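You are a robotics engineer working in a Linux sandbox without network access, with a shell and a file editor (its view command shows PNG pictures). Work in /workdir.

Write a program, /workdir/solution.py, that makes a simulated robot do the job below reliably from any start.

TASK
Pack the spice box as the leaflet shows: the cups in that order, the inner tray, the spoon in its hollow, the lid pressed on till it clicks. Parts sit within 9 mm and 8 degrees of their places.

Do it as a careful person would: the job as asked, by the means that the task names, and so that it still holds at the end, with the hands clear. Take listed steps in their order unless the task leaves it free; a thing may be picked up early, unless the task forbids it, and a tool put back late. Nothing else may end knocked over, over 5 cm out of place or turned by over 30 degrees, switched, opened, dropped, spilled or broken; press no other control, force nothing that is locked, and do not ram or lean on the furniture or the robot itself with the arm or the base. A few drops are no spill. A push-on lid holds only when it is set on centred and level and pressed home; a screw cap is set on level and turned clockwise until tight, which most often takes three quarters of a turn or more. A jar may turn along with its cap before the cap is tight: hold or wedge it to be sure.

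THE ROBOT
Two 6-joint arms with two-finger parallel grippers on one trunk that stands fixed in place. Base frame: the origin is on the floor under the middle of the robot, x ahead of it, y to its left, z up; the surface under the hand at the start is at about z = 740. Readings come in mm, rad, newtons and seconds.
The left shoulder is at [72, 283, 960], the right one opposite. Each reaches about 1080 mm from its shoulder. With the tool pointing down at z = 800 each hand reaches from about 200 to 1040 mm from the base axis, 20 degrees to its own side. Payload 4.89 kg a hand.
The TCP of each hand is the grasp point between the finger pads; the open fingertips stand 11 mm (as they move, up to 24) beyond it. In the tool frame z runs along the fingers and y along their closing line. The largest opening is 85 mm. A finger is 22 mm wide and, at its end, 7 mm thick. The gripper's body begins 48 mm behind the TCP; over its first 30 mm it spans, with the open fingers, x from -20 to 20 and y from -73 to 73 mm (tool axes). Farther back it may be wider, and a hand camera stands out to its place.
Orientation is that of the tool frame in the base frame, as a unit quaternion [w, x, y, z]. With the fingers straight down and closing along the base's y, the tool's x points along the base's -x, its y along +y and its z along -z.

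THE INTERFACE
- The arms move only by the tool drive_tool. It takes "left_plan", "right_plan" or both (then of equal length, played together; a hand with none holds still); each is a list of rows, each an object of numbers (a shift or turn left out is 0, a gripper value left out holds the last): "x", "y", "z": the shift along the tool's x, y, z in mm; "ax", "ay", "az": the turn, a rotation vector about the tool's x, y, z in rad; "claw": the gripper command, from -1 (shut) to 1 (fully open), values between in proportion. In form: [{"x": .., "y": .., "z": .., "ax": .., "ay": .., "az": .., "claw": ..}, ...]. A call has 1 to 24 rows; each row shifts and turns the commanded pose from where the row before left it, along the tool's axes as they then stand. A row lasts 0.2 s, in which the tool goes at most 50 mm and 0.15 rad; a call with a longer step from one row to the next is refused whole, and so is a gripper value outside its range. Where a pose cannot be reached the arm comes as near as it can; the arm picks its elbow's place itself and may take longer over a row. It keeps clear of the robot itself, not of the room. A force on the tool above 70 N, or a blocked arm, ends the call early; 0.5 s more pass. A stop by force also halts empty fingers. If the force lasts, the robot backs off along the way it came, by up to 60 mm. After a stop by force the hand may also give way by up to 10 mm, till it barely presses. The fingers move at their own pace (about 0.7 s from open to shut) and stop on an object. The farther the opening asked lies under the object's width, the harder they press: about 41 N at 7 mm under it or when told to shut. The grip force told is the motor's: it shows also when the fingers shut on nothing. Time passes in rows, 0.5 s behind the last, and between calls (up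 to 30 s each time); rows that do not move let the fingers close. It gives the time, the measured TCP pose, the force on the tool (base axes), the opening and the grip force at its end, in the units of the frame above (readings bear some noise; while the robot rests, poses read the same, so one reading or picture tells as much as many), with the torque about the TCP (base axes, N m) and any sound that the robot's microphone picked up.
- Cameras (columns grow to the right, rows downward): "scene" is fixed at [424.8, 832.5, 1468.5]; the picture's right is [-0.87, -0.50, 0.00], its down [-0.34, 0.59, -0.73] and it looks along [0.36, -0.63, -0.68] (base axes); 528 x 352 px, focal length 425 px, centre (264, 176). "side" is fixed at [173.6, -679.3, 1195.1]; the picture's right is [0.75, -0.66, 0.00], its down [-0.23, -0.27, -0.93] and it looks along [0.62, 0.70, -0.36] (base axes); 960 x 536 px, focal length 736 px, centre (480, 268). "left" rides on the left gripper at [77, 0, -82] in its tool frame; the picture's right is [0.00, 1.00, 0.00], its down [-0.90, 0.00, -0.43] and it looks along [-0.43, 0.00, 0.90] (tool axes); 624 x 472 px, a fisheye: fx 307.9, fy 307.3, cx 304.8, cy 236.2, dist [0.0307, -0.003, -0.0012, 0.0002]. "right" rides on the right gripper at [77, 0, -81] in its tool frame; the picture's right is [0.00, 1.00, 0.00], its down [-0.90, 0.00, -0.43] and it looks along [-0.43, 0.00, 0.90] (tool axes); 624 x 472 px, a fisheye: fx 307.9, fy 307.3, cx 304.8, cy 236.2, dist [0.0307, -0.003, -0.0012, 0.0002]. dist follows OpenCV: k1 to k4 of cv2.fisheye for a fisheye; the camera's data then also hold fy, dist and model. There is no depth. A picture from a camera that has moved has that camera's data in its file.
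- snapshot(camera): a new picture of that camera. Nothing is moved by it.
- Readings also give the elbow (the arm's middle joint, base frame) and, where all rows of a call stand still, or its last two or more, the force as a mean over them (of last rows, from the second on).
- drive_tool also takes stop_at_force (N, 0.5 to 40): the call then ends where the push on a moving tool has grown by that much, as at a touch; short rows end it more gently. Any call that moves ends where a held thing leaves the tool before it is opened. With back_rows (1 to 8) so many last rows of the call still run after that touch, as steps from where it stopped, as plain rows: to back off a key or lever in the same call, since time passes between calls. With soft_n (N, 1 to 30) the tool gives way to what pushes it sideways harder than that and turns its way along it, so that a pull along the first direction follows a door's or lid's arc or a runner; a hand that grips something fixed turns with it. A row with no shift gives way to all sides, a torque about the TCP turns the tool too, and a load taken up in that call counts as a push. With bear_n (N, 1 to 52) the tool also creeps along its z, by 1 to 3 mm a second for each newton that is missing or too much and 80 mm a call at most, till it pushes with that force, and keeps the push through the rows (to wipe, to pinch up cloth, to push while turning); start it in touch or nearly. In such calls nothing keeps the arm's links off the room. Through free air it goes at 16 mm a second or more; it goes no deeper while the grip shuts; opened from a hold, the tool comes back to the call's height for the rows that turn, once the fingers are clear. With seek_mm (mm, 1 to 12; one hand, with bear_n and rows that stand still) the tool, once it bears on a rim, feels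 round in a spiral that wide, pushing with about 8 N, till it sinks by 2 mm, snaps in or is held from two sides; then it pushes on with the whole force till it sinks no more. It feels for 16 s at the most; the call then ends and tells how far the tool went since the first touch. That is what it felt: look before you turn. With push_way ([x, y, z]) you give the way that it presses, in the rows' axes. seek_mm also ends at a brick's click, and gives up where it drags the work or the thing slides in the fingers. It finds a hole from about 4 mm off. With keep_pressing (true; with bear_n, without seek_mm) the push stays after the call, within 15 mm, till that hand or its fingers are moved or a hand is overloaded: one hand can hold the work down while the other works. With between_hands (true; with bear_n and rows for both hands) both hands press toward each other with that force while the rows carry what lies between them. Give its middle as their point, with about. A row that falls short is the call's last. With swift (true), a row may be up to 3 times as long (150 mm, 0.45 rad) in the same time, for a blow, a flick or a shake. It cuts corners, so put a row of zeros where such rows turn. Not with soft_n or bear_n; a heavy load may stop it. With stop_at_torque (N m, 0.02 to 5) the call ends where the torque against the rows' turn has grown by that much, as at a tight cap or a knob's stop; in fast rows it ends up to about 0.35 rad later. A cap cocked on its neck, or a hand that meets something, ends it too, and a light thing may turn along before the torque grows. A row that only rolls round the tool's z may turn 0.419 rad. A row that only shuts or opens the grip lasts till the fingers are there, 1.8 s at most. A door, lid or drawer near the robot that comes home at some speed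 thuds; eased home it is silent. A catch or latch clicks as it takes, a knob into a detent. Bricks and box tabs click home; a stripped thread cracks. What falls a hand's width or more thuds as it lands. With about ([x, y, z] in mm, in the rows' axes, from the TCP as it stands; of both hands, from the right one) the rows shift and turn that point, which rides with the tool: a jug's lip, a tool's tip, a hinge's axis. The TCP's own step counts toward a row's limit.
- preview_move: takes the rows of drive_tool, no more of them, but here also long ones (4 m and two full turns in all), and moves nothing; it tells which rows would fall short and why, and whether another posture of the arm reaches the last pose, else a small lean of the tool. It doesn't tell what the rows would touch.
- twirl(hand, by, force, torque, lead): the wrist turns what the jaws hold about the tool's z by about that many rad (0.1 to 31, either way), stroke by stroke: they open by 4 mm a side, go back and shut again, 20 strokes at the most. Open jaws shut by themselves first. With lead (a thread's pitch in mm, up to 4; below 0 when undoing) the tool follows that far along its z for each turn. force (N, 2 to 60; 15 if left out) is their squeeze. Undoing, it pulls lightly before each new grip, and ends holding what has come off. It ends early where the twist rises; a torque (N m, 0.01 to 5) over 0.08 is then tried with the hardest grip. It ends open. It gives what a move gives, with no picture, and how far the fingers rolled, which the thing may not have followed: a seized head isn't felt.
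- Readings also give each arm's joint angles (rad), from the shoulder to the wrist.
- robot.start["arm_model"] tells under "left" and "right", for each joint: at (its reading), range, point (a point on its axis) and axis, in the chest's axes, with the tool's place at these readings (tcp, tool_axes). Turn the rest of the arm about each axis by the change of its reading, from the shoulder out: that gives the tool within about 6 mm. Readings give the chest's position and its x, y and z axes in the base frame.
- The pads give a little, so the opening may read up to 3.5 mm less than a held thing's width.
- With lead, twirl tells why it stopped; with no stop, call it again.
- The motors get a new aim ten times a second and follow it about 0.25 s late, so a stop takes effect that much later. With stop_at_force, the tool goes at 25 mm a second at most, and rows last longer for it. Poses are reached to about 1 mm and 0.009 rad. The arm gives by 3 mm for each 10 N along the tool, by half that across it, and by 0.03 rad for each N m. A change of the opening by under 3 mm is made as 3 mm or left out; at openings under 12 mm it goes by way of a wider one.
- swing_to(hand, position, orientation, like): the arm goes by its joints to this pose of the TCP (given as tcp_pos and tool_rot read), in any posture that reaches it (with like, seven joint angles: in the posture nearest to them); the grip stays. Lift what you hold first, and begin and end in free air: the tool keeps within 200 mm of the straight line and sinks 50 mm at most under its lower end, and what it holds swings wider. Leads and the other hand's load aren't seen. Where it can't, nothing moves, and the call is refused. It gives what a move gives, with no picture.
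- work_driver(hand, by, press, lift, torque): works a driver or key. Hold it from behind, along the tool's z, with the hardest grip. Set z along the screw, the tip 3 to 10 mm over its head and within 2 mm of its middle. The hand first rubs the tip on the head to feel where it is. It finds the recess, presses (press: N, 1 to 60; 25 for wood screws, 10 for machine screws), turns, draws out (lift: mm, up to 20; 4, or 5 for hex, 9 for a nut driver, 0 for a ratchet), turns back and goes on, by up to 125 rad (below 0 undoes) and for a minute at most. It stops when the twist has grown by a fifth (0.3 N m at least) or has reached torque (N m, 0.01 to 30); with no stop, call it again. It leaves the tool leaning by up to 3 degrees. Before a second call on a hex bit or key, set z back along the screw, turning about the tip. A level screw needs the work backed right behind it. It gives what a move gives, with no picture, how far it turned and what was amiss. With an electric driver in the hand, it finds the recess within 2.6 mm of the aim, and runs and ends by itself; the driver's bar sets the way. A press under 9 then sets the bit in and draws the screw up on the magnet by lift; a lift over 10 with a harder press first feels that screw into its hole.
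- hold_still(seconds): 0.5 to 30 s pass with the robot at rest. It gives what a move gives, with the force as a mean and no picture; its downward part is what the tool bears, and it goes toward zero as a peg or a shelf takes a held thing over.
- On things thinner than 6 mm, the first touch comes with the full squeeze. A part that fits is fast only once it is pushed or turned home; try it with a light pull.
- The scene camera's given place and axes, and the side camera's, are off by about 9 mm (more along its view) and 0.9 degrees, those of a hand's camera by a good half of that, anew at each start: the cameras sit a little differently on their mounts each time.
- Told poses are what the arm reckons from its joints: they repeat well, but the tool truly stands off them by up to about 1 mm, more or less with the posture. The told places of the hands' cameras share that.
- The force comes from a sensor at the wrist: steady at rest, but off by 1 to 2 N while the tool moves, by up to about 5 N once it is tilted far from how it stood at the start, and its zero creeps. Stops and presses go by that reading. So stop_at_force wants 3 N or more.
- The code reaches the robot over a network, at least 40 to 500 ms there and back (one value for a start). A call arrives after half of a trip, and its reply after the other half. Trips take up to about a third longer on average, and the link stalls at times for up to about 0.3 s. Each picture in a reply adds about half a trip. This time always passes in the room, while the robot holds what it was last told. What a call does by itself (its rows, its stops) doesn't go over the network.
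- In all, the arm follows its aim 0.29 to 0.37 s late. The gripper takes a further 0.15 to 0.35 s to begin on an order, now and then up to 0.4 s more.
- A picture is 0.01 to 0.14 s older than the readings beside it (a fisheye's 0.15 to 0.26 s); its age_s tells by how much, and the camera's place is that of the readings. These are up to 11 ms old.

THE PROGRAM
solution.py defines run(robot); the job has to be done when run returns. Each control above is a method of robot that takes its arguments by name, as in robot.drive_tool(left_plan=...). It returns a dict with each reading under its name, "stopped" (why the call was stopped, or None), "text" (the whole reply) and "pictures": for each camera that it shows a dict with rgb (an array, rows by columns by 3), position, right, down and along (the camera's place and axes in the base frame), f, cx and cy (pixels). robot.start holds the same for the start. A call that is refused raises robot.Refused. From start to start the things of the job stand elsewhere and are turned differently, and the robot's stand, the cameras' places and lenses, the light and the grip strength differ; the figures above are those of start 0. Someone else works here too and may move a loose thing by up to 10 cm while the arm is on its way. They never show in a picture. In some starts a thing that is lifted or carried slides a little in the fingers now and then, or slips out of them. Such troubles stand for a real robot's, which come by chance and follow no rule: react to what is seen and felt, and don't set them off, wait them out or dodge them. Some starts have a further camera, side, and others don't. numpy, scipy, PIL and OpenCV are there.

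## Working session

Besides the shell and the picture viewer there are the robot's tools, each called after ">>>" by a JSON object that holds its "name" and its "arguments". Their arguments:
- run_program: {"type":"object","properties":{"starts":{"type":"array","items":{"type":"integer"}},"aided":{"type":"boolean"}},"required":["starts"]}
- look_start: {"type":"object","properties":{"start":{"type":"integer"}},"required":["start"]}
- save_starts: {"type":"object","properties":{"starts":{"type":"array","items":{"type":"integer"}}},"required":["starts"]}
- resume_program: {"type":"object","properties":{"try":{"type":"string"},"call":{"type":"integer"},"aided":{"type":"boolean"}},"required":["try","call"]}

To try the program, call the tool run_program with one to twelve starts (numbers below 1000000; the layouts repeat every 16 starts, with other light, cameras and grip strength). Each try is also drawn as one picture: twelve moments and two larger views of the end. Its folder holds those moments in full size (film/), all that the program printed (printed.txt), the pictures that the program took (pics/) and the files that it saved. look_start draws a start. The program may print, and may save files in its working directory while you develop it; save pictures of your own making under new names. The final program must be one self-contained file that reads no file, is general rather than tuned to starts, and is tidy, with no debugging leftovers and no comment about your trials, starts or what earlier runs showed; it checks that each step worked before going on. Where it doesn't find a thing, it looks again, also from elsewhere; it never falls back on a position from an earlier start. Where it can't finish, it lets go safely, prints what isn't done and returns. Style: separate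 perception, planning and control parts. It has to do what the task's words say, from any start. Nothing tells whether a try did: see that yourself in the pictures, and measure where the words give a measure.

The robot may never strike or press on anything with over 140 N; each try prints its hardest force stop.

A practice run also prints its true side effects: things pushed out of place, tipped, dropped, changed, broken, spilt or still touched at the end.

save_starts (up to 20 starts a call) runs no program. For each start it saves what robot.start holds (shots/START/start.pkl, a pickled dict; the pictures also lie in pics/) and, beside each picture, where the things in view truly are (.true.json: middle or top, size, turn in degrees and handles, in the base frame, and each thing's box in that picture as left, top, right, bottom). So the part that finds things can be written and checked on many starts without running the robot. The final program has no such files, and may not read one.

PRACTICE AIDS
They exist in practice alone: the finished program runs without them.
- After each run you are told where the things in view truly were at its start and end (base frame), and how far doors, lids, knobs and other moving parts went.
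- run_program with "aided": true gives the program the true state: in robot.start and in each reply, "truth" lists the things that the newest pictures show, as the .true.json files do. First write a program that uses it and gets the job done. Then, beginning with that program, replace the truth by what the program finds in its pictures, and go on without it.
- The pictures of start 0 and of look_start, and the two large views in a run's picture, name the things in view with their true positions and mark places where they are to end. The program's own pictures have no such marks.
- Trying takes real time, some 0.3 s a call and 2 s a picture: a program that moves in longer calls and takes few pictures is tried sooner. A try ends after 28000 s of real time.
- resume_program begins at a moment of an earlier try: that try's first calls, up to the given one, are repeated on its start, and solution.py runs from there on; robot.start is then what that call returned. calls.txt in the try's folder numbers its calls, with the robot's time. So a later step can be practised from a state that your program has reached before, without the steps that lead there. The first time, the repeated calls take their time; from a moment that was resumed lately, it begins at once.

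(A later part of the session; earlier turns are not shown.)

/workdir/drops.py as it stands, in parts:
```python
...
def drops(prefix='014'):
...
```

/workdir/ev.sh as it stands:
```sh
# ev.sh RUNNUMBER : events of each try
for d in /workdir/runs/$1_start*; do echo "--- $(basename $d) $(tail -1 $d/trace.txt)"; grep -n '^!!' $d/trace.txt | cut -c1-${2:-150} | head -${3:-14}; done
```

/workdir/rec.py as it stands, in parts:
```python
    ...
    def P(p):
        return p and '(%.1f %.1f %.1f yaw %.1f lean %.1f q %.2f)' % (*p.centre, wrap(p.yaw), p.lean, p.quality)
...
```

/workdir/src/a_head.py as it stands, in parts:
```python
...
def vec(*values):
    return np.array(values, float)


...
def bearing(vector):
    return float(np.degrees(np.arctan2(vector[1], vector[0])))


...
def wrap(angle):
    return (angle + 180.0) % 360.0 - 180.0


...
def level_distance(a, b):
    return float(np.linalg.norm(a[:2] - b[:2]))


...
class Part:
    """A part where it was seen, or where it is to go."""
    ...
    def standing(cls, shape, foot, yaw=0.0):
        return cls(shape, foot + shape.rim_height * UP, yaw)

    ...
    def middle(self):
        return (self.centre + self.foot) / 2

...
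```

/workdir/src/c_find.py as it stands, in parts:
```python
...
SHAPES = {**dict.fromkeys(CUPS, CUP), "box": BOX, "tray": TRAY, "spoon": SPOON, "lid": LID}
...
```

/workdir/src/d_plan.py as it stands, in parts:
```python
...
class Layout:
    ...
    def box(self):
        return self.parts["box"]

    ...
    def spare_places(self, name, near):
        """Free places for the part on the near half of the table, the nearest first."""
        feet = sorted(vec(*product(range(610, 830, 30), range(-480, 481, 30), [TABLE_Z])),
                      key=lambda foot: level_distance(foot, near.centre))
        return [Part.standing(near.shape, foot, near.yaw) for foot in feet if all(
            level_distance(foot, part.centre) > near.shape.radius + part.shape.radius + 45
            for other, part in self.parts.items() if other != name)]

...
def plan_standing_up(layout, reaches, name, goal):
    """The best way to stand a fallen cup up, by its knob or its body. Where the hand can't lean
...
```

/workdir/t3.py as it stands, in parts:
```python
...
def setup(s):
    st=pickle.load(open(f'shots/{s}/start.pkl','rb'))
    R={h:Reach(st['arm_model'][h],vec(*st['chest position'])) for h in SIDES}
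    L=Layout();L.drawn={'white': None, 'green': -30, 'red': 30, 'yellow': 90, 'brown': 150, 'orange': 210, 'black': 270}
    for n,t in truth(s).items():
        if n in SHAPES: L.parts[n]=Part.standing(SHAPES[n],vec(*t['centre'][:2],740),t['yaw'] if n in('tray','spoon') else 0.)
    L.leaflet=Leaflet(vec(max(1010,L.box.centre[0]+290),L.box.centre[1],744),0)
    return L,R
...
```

>>> {"name": "run_program", "arguments": {"starts": [100,101,102,103,104,105], "aided": true}}

```text
start 100: the program ran to its end; ended at 886 s after 384 calls; force stops 0; side effects: none; picture: runs/016_start100/film.png
truly, at the start (base frame, mm): round spice box middle [652.0, -58.0, 776.0], turned 84.0 degrees; white salt cup middle [801.0, -475.0, 764.0], turned 140.0 degrees; yellow turmeric cup middle [1009.0, 347.0, 764.0], turned -145.0 degrees; red chilli powder cup middle [846.0, -117.0, 764.0], turned -179.0 degrees; green fennel seed cup middle [976.0, -413.0, 764.0], turned -55.0 degrees; black mustard seed cup middle [891.0, 31.0, 764.0], turned 1.0 degrees; orange sambar powder cup middle [944.0, 205.0, 764.0], turned 85.0 degrees; brown cumin cup middle [957.0, -227.0, 764.0], turned -176.0 degrees; inner tray middle [700.0, 187.0, 749.0], turned -88.0 degrees; spice spoon middle [856.0, 389.0, 745.0], turned -67.0 degrees; spice box lid middle [716.0, -300.0, 759.0], turned -12.0 degrees
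truly, at the end (base frame, mm): round spice box middle [652.0, -58.0, 776.0], turned 84.0 degrees; white salt cup middle [652.0, -57.0, 768.0], turned 136.0 degrees; yellow turmeric cup middle [711.0, -58.0, 768.0], turned -177.0 degrees; red chilli powder cup middle [682.0, -108.0, 768.0], turned -179.0 degrees; green fennel seed cup middle [623.0, -108.0, 768.0], turned -150.0 degrees; black mustard seed cup middle [594.0, -58.0, 768.0], turned -85.0 degrees; orange sambar powder cup middle [623.0, -7.0, 768.0], turned 75.0 degrees; brown cumin cup middle [682.0, -7.0, 768.0], turned -175.0 degrees; inner tray middle [652.0, -57.0, 805.0], turned -89.0 degrees; spice spoon middle [606.0, -55.0, 804.0], turned -91.0 degrees; spice box lid middle [652.0, -58.0, 820.0], turned -7.0 degrees

start 101: the program ran to its end; ended at 1028 s after 409 calls; force stops 0; side effects: none; picture: runs/016_start101/film.png
truly, at the start (base frame, mm): round spice box middle [683.0, 87.0, 776.0], turned 173.0 degrees; white salt cup middle [895.0, -278.0, 764.0], turned 171.0 degrees; yellow turmeric cup middle [832.0, 245.0, 764.0], turned -90.0 degrees; red chilli powder cup middle [883.0, -109.0, 764.0], turned -153.0 degrees; green fennel seed cup middle [791.0, -450.0, 764.0], turned -125.0 degrees; black mustard seed cup middle [844.0, 409.0, 764.0], turned -128.0 degrees; orange sambar powder cup middle [913.0, 5.0, 764.0], turned -96.0 degrees; brown cumin cup middle [664.0, -330.0, 764.0], turned 136.0 degrees; inner tray middle [650.0, 370.0, 749.0], turned -17.0 degrees; spice spoon middle [908.0, 533.0, 745.0], turned -40.0 degrees; spice box lid middle [706.0, -151.0, 759.0], turned -104.0 degrees
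truly, at the end (base frame, mm): round spice box middle [683.0, 88.0, 776.0], turned 173.0 degrees; white salt cup middle [683.0, 88.0, 768.0], turned 171.0 degrees; yellow turmeric cup middle [743.0, 88.0, 768.0], turned -90.0 degrees; red chilli powder cup middle [713.0, 37.0, 768.0], turned -114.0 degrees; green fennel seed cup middle [654.0, 37.0, 768.0], turned -125.0 degrees; black mustard seed cup middle [623.0, 88.0, 768.0], turned -128.0 degrees; orange sambar powder cup middle [654.0, 138.0, 768.0], turned -36.0 degrees; brown cumin cup middle [713.0, 140.0, 768.0], turned -8.0 degrees; inner tray middle [684.0, 89.0, 805.0], turned -90.0 degrees; spice spoon middle [638.0, 89.0, 804.0], turned -88.0 degrees; spice box lid middle [683.0, 88.0, 820.0], turned -105.0 degrees

start 102: the program ran to its end; ended at 769 s after 349 calls; force stops 0; side effects: none; picture: runs/016_start102/film.png
truly, at the start (base frame, mm): round spice box middle [680.0, 79.0, 776.0], turned -8.0 degrees; white salt cup middle [921.0, -284.0, 764.0], turned -143.0 degrees; yellow turmeric cup middle [862.0, 341.0, 764.0], turned -108.0 degrees; red chilli powder cup middle [927.0, -13.0, 764.0], turned -141.0 degrees; green fennel seed cup middle [733.0, -379.0, 764.0], turned -127.0 degrees; black mustard seed cup middle [907.0, 254.0, 764.0], turned 4.0 degrees; orange sambar powder cup middle [865.0, 87.0, 764.0], turned -39.0 degrees; brown cumin cup middle [930.0, -152.0, 764.0], turned -80.0 degrees; inner tray middle [686.0, 328.0, 749.0], turned -62.0 degrees; spice spoon middle [970.0, 270.0, 745.0], turned 100.0 degrees; spice box lid middle [710.0, -187.0, 759.0], turned -90.0 degrees
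truly, at the end (base frame, mm): round spice box middle [681.0, 79.0, 776.0], turned -8.0 degrees; white salt cup middle [680.0, 76.0, 768.0], turned -152.0 degrees; yellow turmeric cup middle [741.0, 78.0, 768.0], turned -115.0 degrees; red chilli powder cup middle [710.0, 28.0, 768.0], turned 133.0 degrees; green fennel seed cup middle [650.0, 28.0, 768.0], turned -124.0 degrees; black mustard seed cup middle [622.0, 79.0, 768.0], turned 4.0 degrees; orange sambar powder cup middle [650.0, 131.0, 768.0], turned -38.0 degrees; brown cumin cup middle [710.0, 130.0, 768.0], turned -70.0 degrees; inner tray middle [681.0, 79.0, 805.0], turned -90.0 degrees; spice spoon middle [761.0, 140.0, 745.0], turned 134.0 degrees; spice box lid middle [710.0, -187.0, 759.0], turned -90.0 degrees

start 103: the program ran to its end; ended at 1004 s after 394 calls; force stops 0; side effects: none; picture: runs/016_start103/film.png
truly, at the start (base frame, mm): round spice box middle [644.0, 128.0, 776.0], turned -173.0 degrees; white salt cup middle [878.0, 178.0, 764.0], turned 142.0 degrees; yellow turmeric cup middle [657.0, 553.0, 764.0], turned -97.0 degrees; red chilli powder cup middle [929.0, 4.0, 764.0], turned 61.0 degrees; green fennel seed cup middle [826.0, 32.0, 764.0], turned -44.0 degrees; black mustard seed cup middle [913.0, 280.0, 764.0], turned -27.0 degrees; orange sambar powder cup middle [945.0, 379.0, 764.0], turned 36.0 degrees; brown cumin cup middle [777.0, -295.0, 764.0], turned 20.0 degrees; inner tray middle [746.0, 368.0, 749.0], turned -93.0 degrees; spice spoon middle [884.0, 539.0, 745.0], turned 176.0 degrees; spice box lid middle [625.0, -107.0, 759.0], turned 178.0 degrees
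truly, at the end (base frame, mm): round spice box middle [645.0, 129.0, 776.0], turned -173.0 degrees; white salt cup middle [643.0, 128.0, 768.0], turned 146.0 degrees; yellow turmeric cup middle [704.0, 128.0, 768.0], turned -98.0 degrees; red chilli powder cup middle [674.0, 78.0, 768.0], turned 46.0 degrees; green fennel seed cup middle [615.0, 79.0, 768.0], turned -44.0 degrees; black mustard seed cup middle [585.0, 129.0, 768.0], turned -42.0 degrees; orange sambar powder cup middle [615.0, 179.0, 768.0], turned 36.0 degrees; brown cumin cup middle [673.0, 183.0, 768.0], turned 20.0 degrees; inner tray middle [645.0, 130.0, 805.0], turned -90.0 degrees; spice spoon middle [599.0, 131.0, 804.0], turned -91.0 degrees; spice box lid middle [645.0, 129.0, 820.0], turned 179.0 degrees

start 104: the program ran to its end; ended at 953 s after 418 calls; force stops 0; side effects: none; picture: runs/016_start104/film.png
truly, at the start (base frame, mm): round spice box middle [743.0, 141.0, 776.0], turned -5.0 degrees; white salt cup middle [949.0, -91.0, 764.0], turned -177.0 degrees; yellow turmeric cup middle [961.0, 483.0, 764.0], turned 172.0 degrees; red chilli powder cup middle [897.0, 140.0, 764.0], turned 95.0 degrees; green fennel seed cup middle [838.0, -165.0, 764.0], turned 108.0 degrees; black mustard seed cup middle [984.0, 76.0, 764.0], turned 8.0 degrees; orange sambar powder cup middle [918.0, 383.0, 764.0], turned -88.0 degrees; brown cumin cup middle [910.0, -256.0, 764.0], turned -61.0 degrees; inner tray middle [744.0, 407.0, 749.0], turned 127.0 degrees; spice spoon middle [1062.0, 503.0, 745.0], turned 144.0 degrees; spice box lid middle [652.0, -88.0, 759.0], turned -179.0 degrees
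truly, at the end (base frame, mm): round spice box middle [744.0, 141.0, 776.0], turned -5.0 degrees; white salt cup middle [745.0, 140.0, 768.0], turned -177.0 degrees; yellow turmeric cup middle [804.0, 141.0, 768.0], turned -176.0 degrees; red chilli powder cup middle [774.0, 89.0, 768.0], turned 86.0 degrees; green fennel seed cup middle [715.0, 90.0, 768.0], turned 167.0 degrees; black mustard seed cup middle [686.0, 141.0, 768.0], turned -112.0 degrees; orange sambar powder cup middle [714.0, 192.0, 768.0], turned -88.0 degrees; brown cumin cup middle [774.0, 192.0, 768.0], turned -61.0 degrees; inner tray middle [745.0, 141.0, 805.0], turned -90.0 degrees; spice spoon middle [698.0, 141.0, 804.0], turned -89.0 degrees; spice box lid middle [744.0, 141.0, 820.0], turned -178.0 degrees

start 105: the program ran to its end; ended at 878 s after 369 calls; force stops 0; side effects: none; picture: runs/016_start105/film.png
truly, at the start (base frame, mm): round spice box middle [768.0, -42.0, 776.0], turned -3.0 degrees; white salt cup middle [865.0, -387.0, 764.0], turned -6.0 degrees; yellow turmeric cup middle [872.0, 425.0, 764.0], turned 49.0 degrees; red chilli powder cup middle [955.0, -392.0, 764.0], turned -166.0 degrees; green fennel seed cup middle [836.0, -272.0, 764.0], turned -40.0 degrees; black mustard seed cup middle [944.0, 79.0, 764.0], turned -43.0 degrees; orange sambar powder cup middle [935.0, -40.0, 764.0], turned -165.0 degrees; brown cumin cup middle [924.0, -189.0, 764.0], turned 177.0 degrees; inner tray middle [761.0, 191.0, 749.0], turned -72.0 degrees; spice spoon middle [729.0, 389.0, 745.0], turned -26.0 degrees; spice box lid middle [604.0, -337.0, 759.0], turned -137.0 degrees
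truly, at the end (base frame, mm): round spice box middle [767.0, -41.0, 776.0], turned -3.0 degrees; white salt cup middle [767.0, -42.0, 768.0], turned -5.0 degrees; yellow turmeric cup middle [826.0, -41.0, 768.0], turned 49.0 degrees; red chilli powder cup middle [797.0, -92.0, 768.0], turned -166.0 degrees; green fennel seed cup middle [738.0, -93.0, 768.0], turned -46.0 degrees; black mustard seed cup middle [710.0, -41.0, 768.0], turned -153.0 degrees; orange sambar powder cup middle [738.0, 9.0, 768.0], turned -112.0 degrees; brown cumin cup middle [796.0, 10.0, 768.0], turned 177.0 degrees; inner tray middle [768.0, -41.0, 805.0], turned -90.0 degrees; spice spoon middle [721.0, -39.0, 804.0], turned -91.0 degrees; spice box lid middle [767.0, -41.0, 820.0], turned -137.0 degrees
```

```bash
cd /workdir && bash ev.sh 016 130 40 | grep -v 'test drop'
```

```text
--- 016_start100 cpu 158.349932251
155:!! Looking again: the part slipped out of the fingers.
161:!! found yellow (1007.6 346.6 775.0 yaw 0.0 lean 0.0 q 1.00) view 42
179:!! Looking again: the part slipped out of the fingers.
184:!! found yellow (961.2 259.6 775.0 yaw 0.0 lean 0.0 q 1.00) view 48
285:!! DROPPED black 131
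302:!! found black (773.5 -16.1 767.2 yaw 0.0 lean 91.7 q 0.69) view 76
303:!! set_aside black
320:!! found black (820.3 -25.3 775.0 yaw 0.0 lean 0.0 q 1.00) view 78
364:!! DROPPED tray 88
370:!! found tray (666.2 10.5 830.6 yaw -86.0 lean 0.0 q 0.97) view 89
371:!! set_aside tray
391:!! found tray (759.2 149.4 758.4 yaw -85.5 lean 0.0 q 1.00) view 93
463:!! DROPPED lid 136
480:!! found lid (679.7 -186.4 796.2 yaw 0.0 lean 26.1 q 0.66) view 115
481:!! set_aside lid
499:!! found lid (670.3 -298.9 755.0 yaw 0.0 lean 0.0 q 1.00) view 117
540:!! The spice box is packed and its lid has clicked.
--- 016_start101 cpu 212.952411699
129:!! DROPPED red 122
146:!! found red (782.9 -4.6 769.0 yaw 0.0 lean 92.2 q 0.62) view 41
147:!! set_aside red
165:!! found red (791.4 -298.6 775.0 yaw 0.0 lean 0.0 q 1.00) view 43
238:!! DROPPED brown 118
255:!! found brown (651.2 -42.0 779.6 yaw 0.0 lean 30.5 q 0.64) view 65
256:!! set_aside brown
273:!! found brown (609.4 -300.7 775.0 yaw 0.0 lean 0.0 q 1.00) view 67
373:!! DROPPED tray 111
390:!! found tray (668.1 250.2 796.6 yaw 0.0 lean 28.7 q 0.77) view 95
391:!! set_aside tray
410:!! found tray (670.2 330.9 758.4 yaw -17.5 lean 0.0 q 1.00) view 98
481:!! DROPPED lid 37
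498:!! found lid (689.2 35.8 823.1 yaw 0.0 lean 10.8 q 0.65) view 120
499:!! set_aside lid
517:!! found lid (791.0 -119.1 755.0 yaw 0.0 lean 0.0 q 1.00) view 122
559:!! The spice box is packed and its lid has clicked.
--- 016_start102 cpu 162.770131245
131:!! DROPPED red 74
148:!! found red (722.9 62.9 784.2 yaw 0.0 lean 58.6 q 0.64) view 42
149:!! set_aside red
166:!! found red (820.1 -28.5 775.0 yaw 0.0 lean 0.0 q 1.00) view 44
170:!! missing ['white'] view 45
177:!! found white (662.4 84.7 778.3 yaw 0.0 lean 0.0 q 1.18) view 48
217:!! Looking again: the part slipped out of the fingers.
223:!! found red (818.7 -28.4 775.0 yaw 0.0 lean 0.0 q 1.00) view 58
267:!! DROPPED yellow 72
273:!! found yellow (717.7 127.5 778.3 yaw 0.0 lean 0.0 q 0.99) view 69
402:!! DROPPED tray 89
419:!! found tray (684.0 241.2 796.8 yaw 0.0 lean 28.2 q 0.79) view 103
420:!! set_aside tray
437:!! found tray (670.2 331.2 758.4 yaw -66.5 lean 0.0 q 1.00) view 105
481:!! heard thud
482:!! DROPPED spoon 132
488:!! found spoon (761.1 140.2 749.0 yaw 135.0 lean 0.0 q 0.95) view 116
493:!! set_aside spoon
494:!! Not finished: the spoon lies where no hand can take it. Not done: spoon, lid.
--- 016_start103 cpu 169.753974747
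128:!! DROPPED red 75
134:!! found red (701.7 106.7 778.3 yaw 0.0 lean 0.0 q 1.00) view 36
138:!! missing ['white'] view 37
143:!! found white (630.8 135.4 778.3 yaw 0.0 lean 0.0 q 1.20) view 39
291:!! Looking again: the black cup is not where it was seen.
297:!! found black (860.7 243.7 775.0 yaw 0.0 lean 0.0 q 1.00) view 73
314:!! DROPPED black 75
331:!! found black (658.5 137.1 802.7 yaw 0.0 lean 110.8 q 0.59) view 83
332:!! set_aside black
349:!! found black (826.3 169.6 775.0 yaw 0.0 lean 0.0 q 1.00) view 85
421:!! heard thud
422:!! DROPPED spoon 135
429:!! found spoon (731.1 285.9 749.0 yaw 175.0 lean 0.0 q 0.91) view 102
474:!! DROPPED lid 81
491:!! found lid (632.4 1.9 797.3 yaw 0.0 lean 27.9 q 0.68) view 118
492:!! set_aside lid
511:!! found lid (639.7 -119.3 755.0 yaw 0.0 lean 0.0 q 1.00) view 120
556:!! The spice box is packed and its lid has clicked.
--- 016_start104 cpu 158.923037339
104:!! DROPPED green 100
121:!! found green (781.9 17.3 769.9 yaw 0.0 lean 88.8 q 0.62) view 35
122:!! set_aside green
141:!! found green (822.1 -30.2 775.0 yaw 0.0 lean 0.0 q 1.00) view 37
213:!! heard thud
214:!! DROPPED yellow 117
220:!! found yellow (818.3 250.7 775.0 yaw 0.0 lean 0.0 q 1.00) view 54
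347:!! DROPPED tray 87
353:!! found tray (744.2 211.8 830.6 yaw 127.5 lean 0.0 q 1.00) view 83
354:!! set_aside tray
374:!! found tray (669.5 359.1 758.4 yaw 127.5 lean 0.0 q 1.00) view 87
405:!! missing ['tray'] view 94
410:!! found tray (743.5 139.5 814.4 yaw -96.5 lean 0.0 q 1.00) view 96
411:!! set_aside tray
431:!! found tray (669.7 359.7 758.4 yaw -96.0 lean 0.0 q 1.00) view 100
504:!! DROPPED lid 109
521:!! found lid (695.0 26.9 798.4 yaw 0.0 lean 28.0 q 0.68) view 122
522:!! set_aside lid
541:!! found lid (700.6 -90.4 755.0 yaw 0.0 lean 0.0 q 1.00) view 124
585:!! The spice box is packed and its lid has clicked.
--- 016_start105 cpu 153.542670102
69:!! Looking again: the white cup is not where it was seen.
75:!! found white (797.8 -371.5 775.0 yaw 0.0 lean 0.0 q 1.19) view 24
119:!! DROPPED green 123
125:!! found green (851.8 -310.6 775.0 yaw 0.0 lean 0.0 q 1.00) view 35
252:!! DROPPED orange 83
269:!! found orange (896.9 -40.4 771.7 yaw 0.0 lean 90.2 q 0.48) view 69
270:!! set_aside orange
287:!! found orange (816.8 -256.7 775.0 yaw 0.0 lean 0.0 q 1.00) view 71
360:!! DROPPED tray 42
377:!! found tray (766.7 -36.8 821.0 yaw 0.0 lean 8.9 q 0.61) view 93
378:!! set_aside tray
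396:!! found tray (639.5 148.5 758.4 yaw -72.0 lean 0.0 q 1.00) view 95
441:!! heard thud
442:!! DROPPED spoon 110
448:!! found spoon (796.4 138.5 749.0 yaw 96.0 lean 0.0 q 0.97) view 106
520:!! The spice box is packed and its lid has clicked.
```

```bash
cd /workdir && sed -n 378,405p runs/016_start104/trace.txt | cut -c1-150; echo; grep -n 'bring tray' -A28 runs/013_start206/trace.txt | head -30 | cut -c1-150; for d in runs/01[356]_*; do grep -h 'lowered tray' -A5 $d/trace.txt | grep -o 'tray\[[^]]*\]' | tr '\n' ' '; done
```

```text
===== bring tray call 267 (669.5 359.1 758.4 yaw 127.5 lean 0.0 q 1.00)
plan left tilt 0 yaw -92 -> 50 open 38 cost 7.3
  #268 631.4 l 10  [669.3, 358.8, 895.0] F [0.4, -0.3, -0.8] w 85.2 0.1 
  #269 view 89
confirm (669.2 359.4 758.4 yaw 127.5 lean 0.0 q 0.92)
  #270 634.5 l 9  [668.7, 359.2, 790.9] F [0.2, 0.0, -0.3] w 37.6 0.2 
  #271 view 90
confirm (669.3 359.6 758.4 yaw 127.5 lean 0.0 q 0.60)
  #272 637.2 l 7 feel [669.6, 359.9, 770.2] F [0.3, -0.2, -0.2] w 37.6 0.1 
  #273 639.2 l 3  [669.5, 359.9, 770.3] F [-0.4, -0.2, -0.2] w 15.6 39.9 
  #274 641.7 l 8  [668.2, 359.9, 894.9] F [0.1, 0.1, -2.0] w 15.6 39.8 
  #275 view 91
inhand [-0.18  0.03 -0.63] lean 0.2 dyaw 0.5 q 0.60
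  #276 647.3 l 21  [744.0, 140.9, 895.1] F [0.1, -0.2, -1.7] w 15.6 39.4 
  #277 view 92
inhand [ 0.23 -0.44  0.26] lean 0.3 dyaw -0.5 q 0.61
  #278 650.9 l 12 feel [744.3, 141.0, 849.8] F [0.5, 0.0, -1.2] w 15.6 39.2 
  #279 view 93
inhand [-0.22  0.02 -0.08] lean 0.3 dyaw 0.0 q 0.61
  #280 652.7 l 3 feel [744.4, 141.0, 849.9] F [0.4, 0.0, -1.2] w 15.6 39.9 
  #281 655.6 l 13 feel [743.8, 141.4, 826.1] F [-0.2, -0.1, 0.7] w 15.6 40.2 stopped in row 11 (left hand): touch
lowered tray [0.36 0.94 0.27]
  #282 657.4 l 3  [743.5, 140.7, 826.4] F [0.0, -0.1, -0.4] w 22.8 0.0 
  #283 659.5 l 6  [743.4, 140.6, 895.5] F [0.5, -0.1, -1.3] w 22.8 0.0 
  #284 661.6 l 3  [759.9, 159.1, 894.8] F [0.4, -0.1, -0.5] w 84.8 0.0 
  #285 view 94
inspect (744.0 140.5 812.2 yaw 0.0 lean 0.0 q 0.97) ring -90.0 yellow[0.8, 0.3, -0.0] orange[-0.6, 0.0, -0.0] tray[-0.7, -1.0, 0.0, -6.5] red[-0.2, -0
!! missing ['tray'] view 94

270:===== bring tray call 186 (629.6 292.4 758.4 yaw -91.0 lean 0.0 q 1.00)
271-plan left tilt 0 yaw -1 -> 0 open 38 cost 1.8
272-  #187 372.3 l 24  [629.6, 292.4, 894.7] F [-0.5, -0.5, 0.1] w 85.3 0.0 
273-  #188 view 67
274-confirm (629.4 291.6 758.4 yaw -88.5 lean 0.0 q 1.00)
275-  #189 375.1 l 9  [629.2, 291.6, 790.8] F [-0.2, 0.3, 0.6] w 38.0 0.1 
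276-  #190 view 68
277-confirm (629.5 291.9 758.4 yaw -88.5 lean 0.0 q 0.72)
278-  #191 377.4 l 7 feel [629.4, 291.7, 770.0] F [-0.6, 0.1, 0.4] w 38.0 0.0 
279-  #192 379.3 l 3  [629.3, 291.7, 770.1] F [-0.6, 0.4, 1.0] w 16.0 32.3 
280-  #193 381.6 l 8  [628.9, 291.9, 894.7] F [-0.8, 0.3, -1.3] w 16.0 33.3 
281-  #194 view 69
282-inhand [ 0.32  0.04 -0.37] lean 0.1 dyaw -0.5 q 0.60
283-  #195 384.3 l 9  [675.0, 66.6, 894.7] F [-0.6, 0.2, -1.2] w 16.0 32.6 
284-  #196 view 70
285-inhand [-0.46  0.13  0.32] lean 0.3 dyaw -0.0 q 0.57
286-  #197 387.5 l 11 feel [675.6, 66.5, 849.7] F [-0.5, 0.1, -0.6] w 16.0 33.2 
287-  #198 view 71
288-inhand [ 0.51 -0.08  0.01] lean 0.5 dyaw -0.0 q 0.62
289-  #199 389.0 l 3 feel [675.6, 66.5, 850.1] F [-0.5, 0.3, -1.1] w 16.0 32.7 
290-  #200 391.8 l 13 feel [675.1, 66.9, 825.9] F [-0.8, 0.0, 1.3] w 16.0 33.3 stopped in row 11 (left hand): touch
291-lowered tray [ 0.32  0.   -0.14]
292-  #201 393.5 l 3  [675.1, 66.9, 825.9] F [-0.2, 0.1, 0.4] w 22.9 0.0 
293-  #202 395.4 l 6  [674.9, 66.9, 895.5] F [-0.4, 0.0, -0.3] w 22.9 0.2 
294-  #203 397.3 l 3  [699.1, 66.2, 895.1] F [-0.6, -0.1, 0.2] w 85.3 0.1 
295-  #204 view 72
296-inspect (674.5 67.0 812.2 yaw 0.0 lean 0.0 q 1.00) ring -90.0 yellow[-0.2, -0.6, -0.0] tray[-0.6, 0.2, 0.0, 15.0] red[0.0, 0.4, -0.0] black[0.3, 0
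297-!! missing ['tray'] view 72
298-  #205 399.4 l 6  [695.6, 55.1, 999.5] F [-0.5, -0.2, -0.2] w 85.3 0.1 
--
tray[1.3, 0.2, 0.0, -1.0] tray[-0.5, -0.1, 0.0, 0.5] tray[-0.6, 0.2, 0.0, 15.0] tray[-0.4, 0.3, 0.0, -0.5] tray[-0.3, -0.7, 0.0, 0.0] tray[0.1, 0.3, -0.7, -0.5] tray[0.4, -0.1, 0.0, 0.5] tray[-0.1, 0.0, 0.0, 0.0] tray[-0.2, 0.3, 0.0, 0.0] tray[-0.9, -0.2, 0.0, 0.0] tray[-0.5, -0.2, 0.0, 0.5] tray[0.1, -0.7, 0.0, 0.0] tray[0.2, 0.2, 0.0, 0.5] tray[-0.7, -0.1, 0.0, 0.0] tray[-1.6, 0.2, 0.0, -5.5] tray[1.1, -0.3, 0.0, 0.0] tray[0.1, 0.0, 0.0, -1.0] tray[0.7, 0.6, 0.0, 0.5] tray[-0.3, 0.2, 0.0, 0.0] tray[0.1, 0.1, 0.0, -1.0] tray[-0.7, -1.0, 0.0, -6.5] tray[0.4, -0.1, 0.0, -0.5] tray[0.1, -0.3, 0.0, 0.5] 
```

```bash
cd /workdir && cat t11.py drops.py
```

```text
from drops import *
from t3 import setup
for k,D in enumerate(drops()):
    T={}
    for v in D['views']: T.update(v.T)
    n=D['name']; t=T[n]
    if t['tilt']<5 or (n=='spoon' and t['tilt']<170): continue
    L,R=setup(int(D['run'][-3:])%16)
    for m,u in T.items():
        if m in SHAPES and m!=n:
            if u['tilt']<5 and u['centre'][2]<780: L.parts[m]=Part.standing(SHAPES[m],vec(*u['centre'][:2],u['foot_top_z'][0]))
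            else: L.parts.pop(m,None)
    if n=='spoon':
        L.parts={'box':L.box,'lid':L.parts['lid'],'tray':L.place_of('tray'),n:replace(Part.standing(SPOON,vec(*t['centre'][:2],740),t['yaw']),has_fallen=True)}
    else:
        c,N=pickle.load(open('/tmp/fit%d.pkl'%k,'rb'))
        if k==9: c,N=c-35*vec(*N),tuple(-vec(*N))
        L.parts[n]=Part(SHAPES[n],c,0.,N,has_fallen=True)
    t0=time.time(); p=plan_setting_aside(L,R,n); P=L.parts[n]
    q=p and p.pick.pose(P)
    print(k,n,'lean %.0f r %.0f dir %.0f'%(P.lean,level_distance(P.middle,L.box.centre),wrap(bearing(P.normal)-bearing(P.middle-L.box.centre))),p and '%s w%.0f rel %d -> %d world yaw %.0f tilt %.0f roll %.0f ->yaw %.0f cost %.0f'%(p.side[0],p.pick.width,p.pick.tilt,p.place.tilt,q.yaw,q.tilt,q.roll,p.place.yaw,p.cost),'%.0fs'%(time.time()-t0),flush=True)
from dev import *
import re,os
def drops(prefix='014'):
    out=[]
    for r in sorted(os.listdir('runs')):
        if not r.startswith(prefix): continue
        V=views(r); lines=open(f'runs/{r}/trace.txt').read().split('\n')
        for k,l in enumerate(lines):
            if 'DROPPED' in l:
                n,d=l.split()[2:4]
                idx=[int(m.group(1)) for m in (re.search(r'^  #\d+ view (\d+)',x) for x in lines[k:]) if m][:7]
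                vs=[V[i] for i in idx if abs(V[i].tool.tilt)>10 and V[i].opening>80]
                T=[v.T[n] for v in vs if n in v.T]
                out.append(dict(run=r,name=n,d=int(d),views=vs,idx=idx,T=T))
    return out
if __name__=='__main__':
    for k,D in enumerate(drops()):
        T=D['T']; b=[v.T['box']['centre'] for v in D['views'] if 'box' in v.T]
        if not T or not b: print(k,D['run'],D['name'],'unseen',len(D['views'])); continue
        print(k,D['run'][-3:],D['name'],D['d'],'n',len(D['views']),'r %.0f z %.0f tilt %d moved %.0f'%(level_distance(vec(*T[-1]['centre']),vec(*b[0])),T[-1]['centre'][2],T[-1]['tilt'],np.linalg.norm(vec(*T[-1]['centre'])-T[0]['centre'])))
```

```bash
cd /workdir && cat > t12.py <<'EOF'
from drops import *
from t3 import setup
cases={}
for k,D in enumerate(drops()):
    if k not in (0,10,16,25,36,51): continue
    T={}
    for v in D['views']: T.update(v.T)
    n=D['name']; t=T[n]
    L,R=setup(int(D['run'][-3:])%16)
    for m,u in T.items():
        if m in SHAPES and m!=n:
            if u['tilt']<5 and u['centre'][2]<780: L.parts[m]=Part.standing(SHAPES[m],vec(*u['centre'][:2],u['foot_top_z'][0]))
            else: L.parts.pop(m,None)
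    c,N=pickle.load(open('/tmp/fit%d.pkl'%k,'rb'))
    L.parts[n]=P=Part(SHAPES[n],c,0.,N,has_fallen=True)
    print(k,n,'lean %.0f r %.0f dir %.0f'%(P.lean,level_distance(P.middle,L.box.centre),wrap(bearing(P.normal)-bearing(P.middle-L.box.centre))),P.middle.round(),[(m,round(level_distance(p.centre,P.middle))) for m,p in L.parts.items() if m not in(n,'box') and level_distance(p.centre,P.middle)<120])
    cases[k]=(int(D['run'][-3:])%16,n,{m:(p.centre,p.yaw,p.normal,p.has_fallen) for m,p in L.parts.items()})
    for m in [m for m,p in L.parts.items() if m not in(n,'box') and level_distance(p.centre,P.middle)<120]: L.parts.pop(m)
    p=plan_standing_up(L,R,n,L.spare_places(n,P)[0])
    print('   without neighbours', p and (p.pick,p.cost),flush=True)
pickle.dump(cases,open('hard.pkl','wb'))
EOF
OMP_NUM_THREADS=1 python3 t12.py
```

```text
0 red lean 83 r 57 dir -2 [804.  75. 774.] [('white', 64), ('green', 69)]
   without neighbours (Grasp(yaw=130.0, tilt=-110, width=54.6, opening=65.6, cost=np.float64(16.687704755988882)), np.float64(83.14683101056723))
10 orange lean 90 r 346 dir 111 [1021.   25.  768.] []
   without neighbours None
16 orange lean 92 r 59 dir -144 [750. 138. 770.] [('white', 61), ('yellow', 93)]
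   without neighbours (Grasp(yaw=10.0, tilt=-70, width=14.0, opening=25.0, cost=np.float64(9.531561102816486)), np.float64(35.26393358658307))
25 green lean 91 r 59 dir -126 [644.  42. 773.] [('white', 73)]
   without neighbours (Grasp(yaw=-60.0, tilt=-70, width=14.0, opening=25.0, cost=np.float64(12.012674302925186)), np.float64(38.52705201432568))
36 brown lean 148 r 54 dir 96 [599.  99. 773.] [('white', 58), ('green', 92)]
   without neighbours (Grasp(yaw=-110.0, tilt=130, width=54.6, opening=65.6, cost=np.float64(18.44982701830814)), np.float64(98.40877010965812))
51 black lean 92 r 58 dir 111 [669. 181. 772.] [('white', 61), ('red', 84), ('green', 117)]
   without neighbours (Grasp(yaw=-30.0, tilt=-80, width=14.0, opening=25.0, cost=np.float64(10.53036140101299)), np.float64(41.182256501371285))
```

```bash
cd /workdir && cat > slips.py <<'EOF'
import os,re
for r in sorted(os.listdir('runs')):
    f=f'runs/{r}/trace.txt'
    if not os.path.exists(f): continue
    L=open(f).read().split('\n'); cur=None
    for i,l in enumerate(L):
        if l.startswith('====='): cur=l.split()[2]
        if 'slipped' in l and l.startswith('!!'):
            j=i-1
            while not L[j].startswith('  #'): j-=1
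            print(r,cur,L[j][:110])
EOF
python3 slips.py
```

```text
009_start102 white   #54 108.2 r 7  [921.0, -284.0, 895.3] F [0.3, 0.2, 0.2] w 0.0 22.0 stopped in row 7 (right hand): the held t
010_start108 green   #73 163.0 r 7  [966.3, -303.1, 879.9] F [-0.3, -0.1, -0.1] w 0.0 29.6 stopped in row 5 (right hand): the hel
010_start108 green   #87 189.6 r 16  [690.0, -212.7, 894.8] F [0.8, 0.1, 0.2] w 0.0 30.4 stopped in row 12 (right hand): the held
013_start205 brown   #130 292.3 l 7  [841.6, -55.0, 895.1] F [-0.5, 0.1, -0.8] w 0.0 35.3 stopped in row 7 (left hand): the held 
013_start209 brown   #132 265.8 l 10  [737.6, 200.4, 895.3] F [-0.5, -0.1, -0.1] w 0.0 16.8 stopped in row 8 (left hand): the hel
013_start209 tray   #311 610.7 l 8  [638.4, 438.0, 854.7] F [-0.4, -0.2, -0.3] w 0.0 15.0 stopped in row 5 (left hand): the held
013_start212 spoon   #213 411.0 l 19  [727.9, 196.7, 893.6] F [0.0, 0.0, -0.6] w 0.0 20.1 stopped in row 9 (left hand): the held 
013_start214 black   #168 345.1 l 12  [790.8, 184.1, 895.0] F [-0.1, -0.8, 0.0] w 0.0 29.8 stopped in row 5 (left hand): the held
014_start114 green   #70 147.8 r 15  [849.2, -151.1, 894.9] F [0.0, 0.5, -0.5] w 0.0 21.4 stopped in row 4 (right hand): the held
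014_start116 red   #73 143.5 r 7  [844.7, -116.0, 894.4] F [-0.1, 0.3, 0.2] w 0.0 27.1 stopped in row 6 (right hand): the held 
014_start116 red   #202 390.1 r 8  [716.4, -299.3, 879.8] F [-0.4, 0.6, -0.3] w 0.0 27.2 stopped in row 6 (right hand): the hel
014_start215 green   #110 217.9 l 7  [657.3, 554.2, 893.8] F [-0.2, -0.5, -0.2] w 0.0 26.4 stopped in row 6 (left hand): the held
014_start215 green   #143 282.4 l 7  [945.1, 378.4, 895.5] F [-0.1, -0.8, -0.2] w 0.0 25.7 stopped in row 7 (left hand): the held
015_start205 tray   #184 422.3 l 8  [752.3, 387.3, 861.8] F [-1.1, 0.0, -0.3] w 0.0 33.5 stopped in row 5 (left hand): the held 
016_start100 yellow   #109 239.7 l 7  [1007.1, 348.0, 885.0] F [-0.6, -0.4, -0.7] w 0.0 29.6 stopped in row 5 (left hand): the hel
016_start100 yellow   #125 271.9 l 17  [916.8, 225.4, 894.5] F [0.2, -0.2, -0.5] w 0.0 32.7 stopped in row 5 (left hand): the held
016_start102 red   #158 377.3 l 7  [820.5, -29.8, 874.5] F [-0.5, 0.4, 0.8] w 0.0 19.3 stopped in row 5 (left hand): the held t
```

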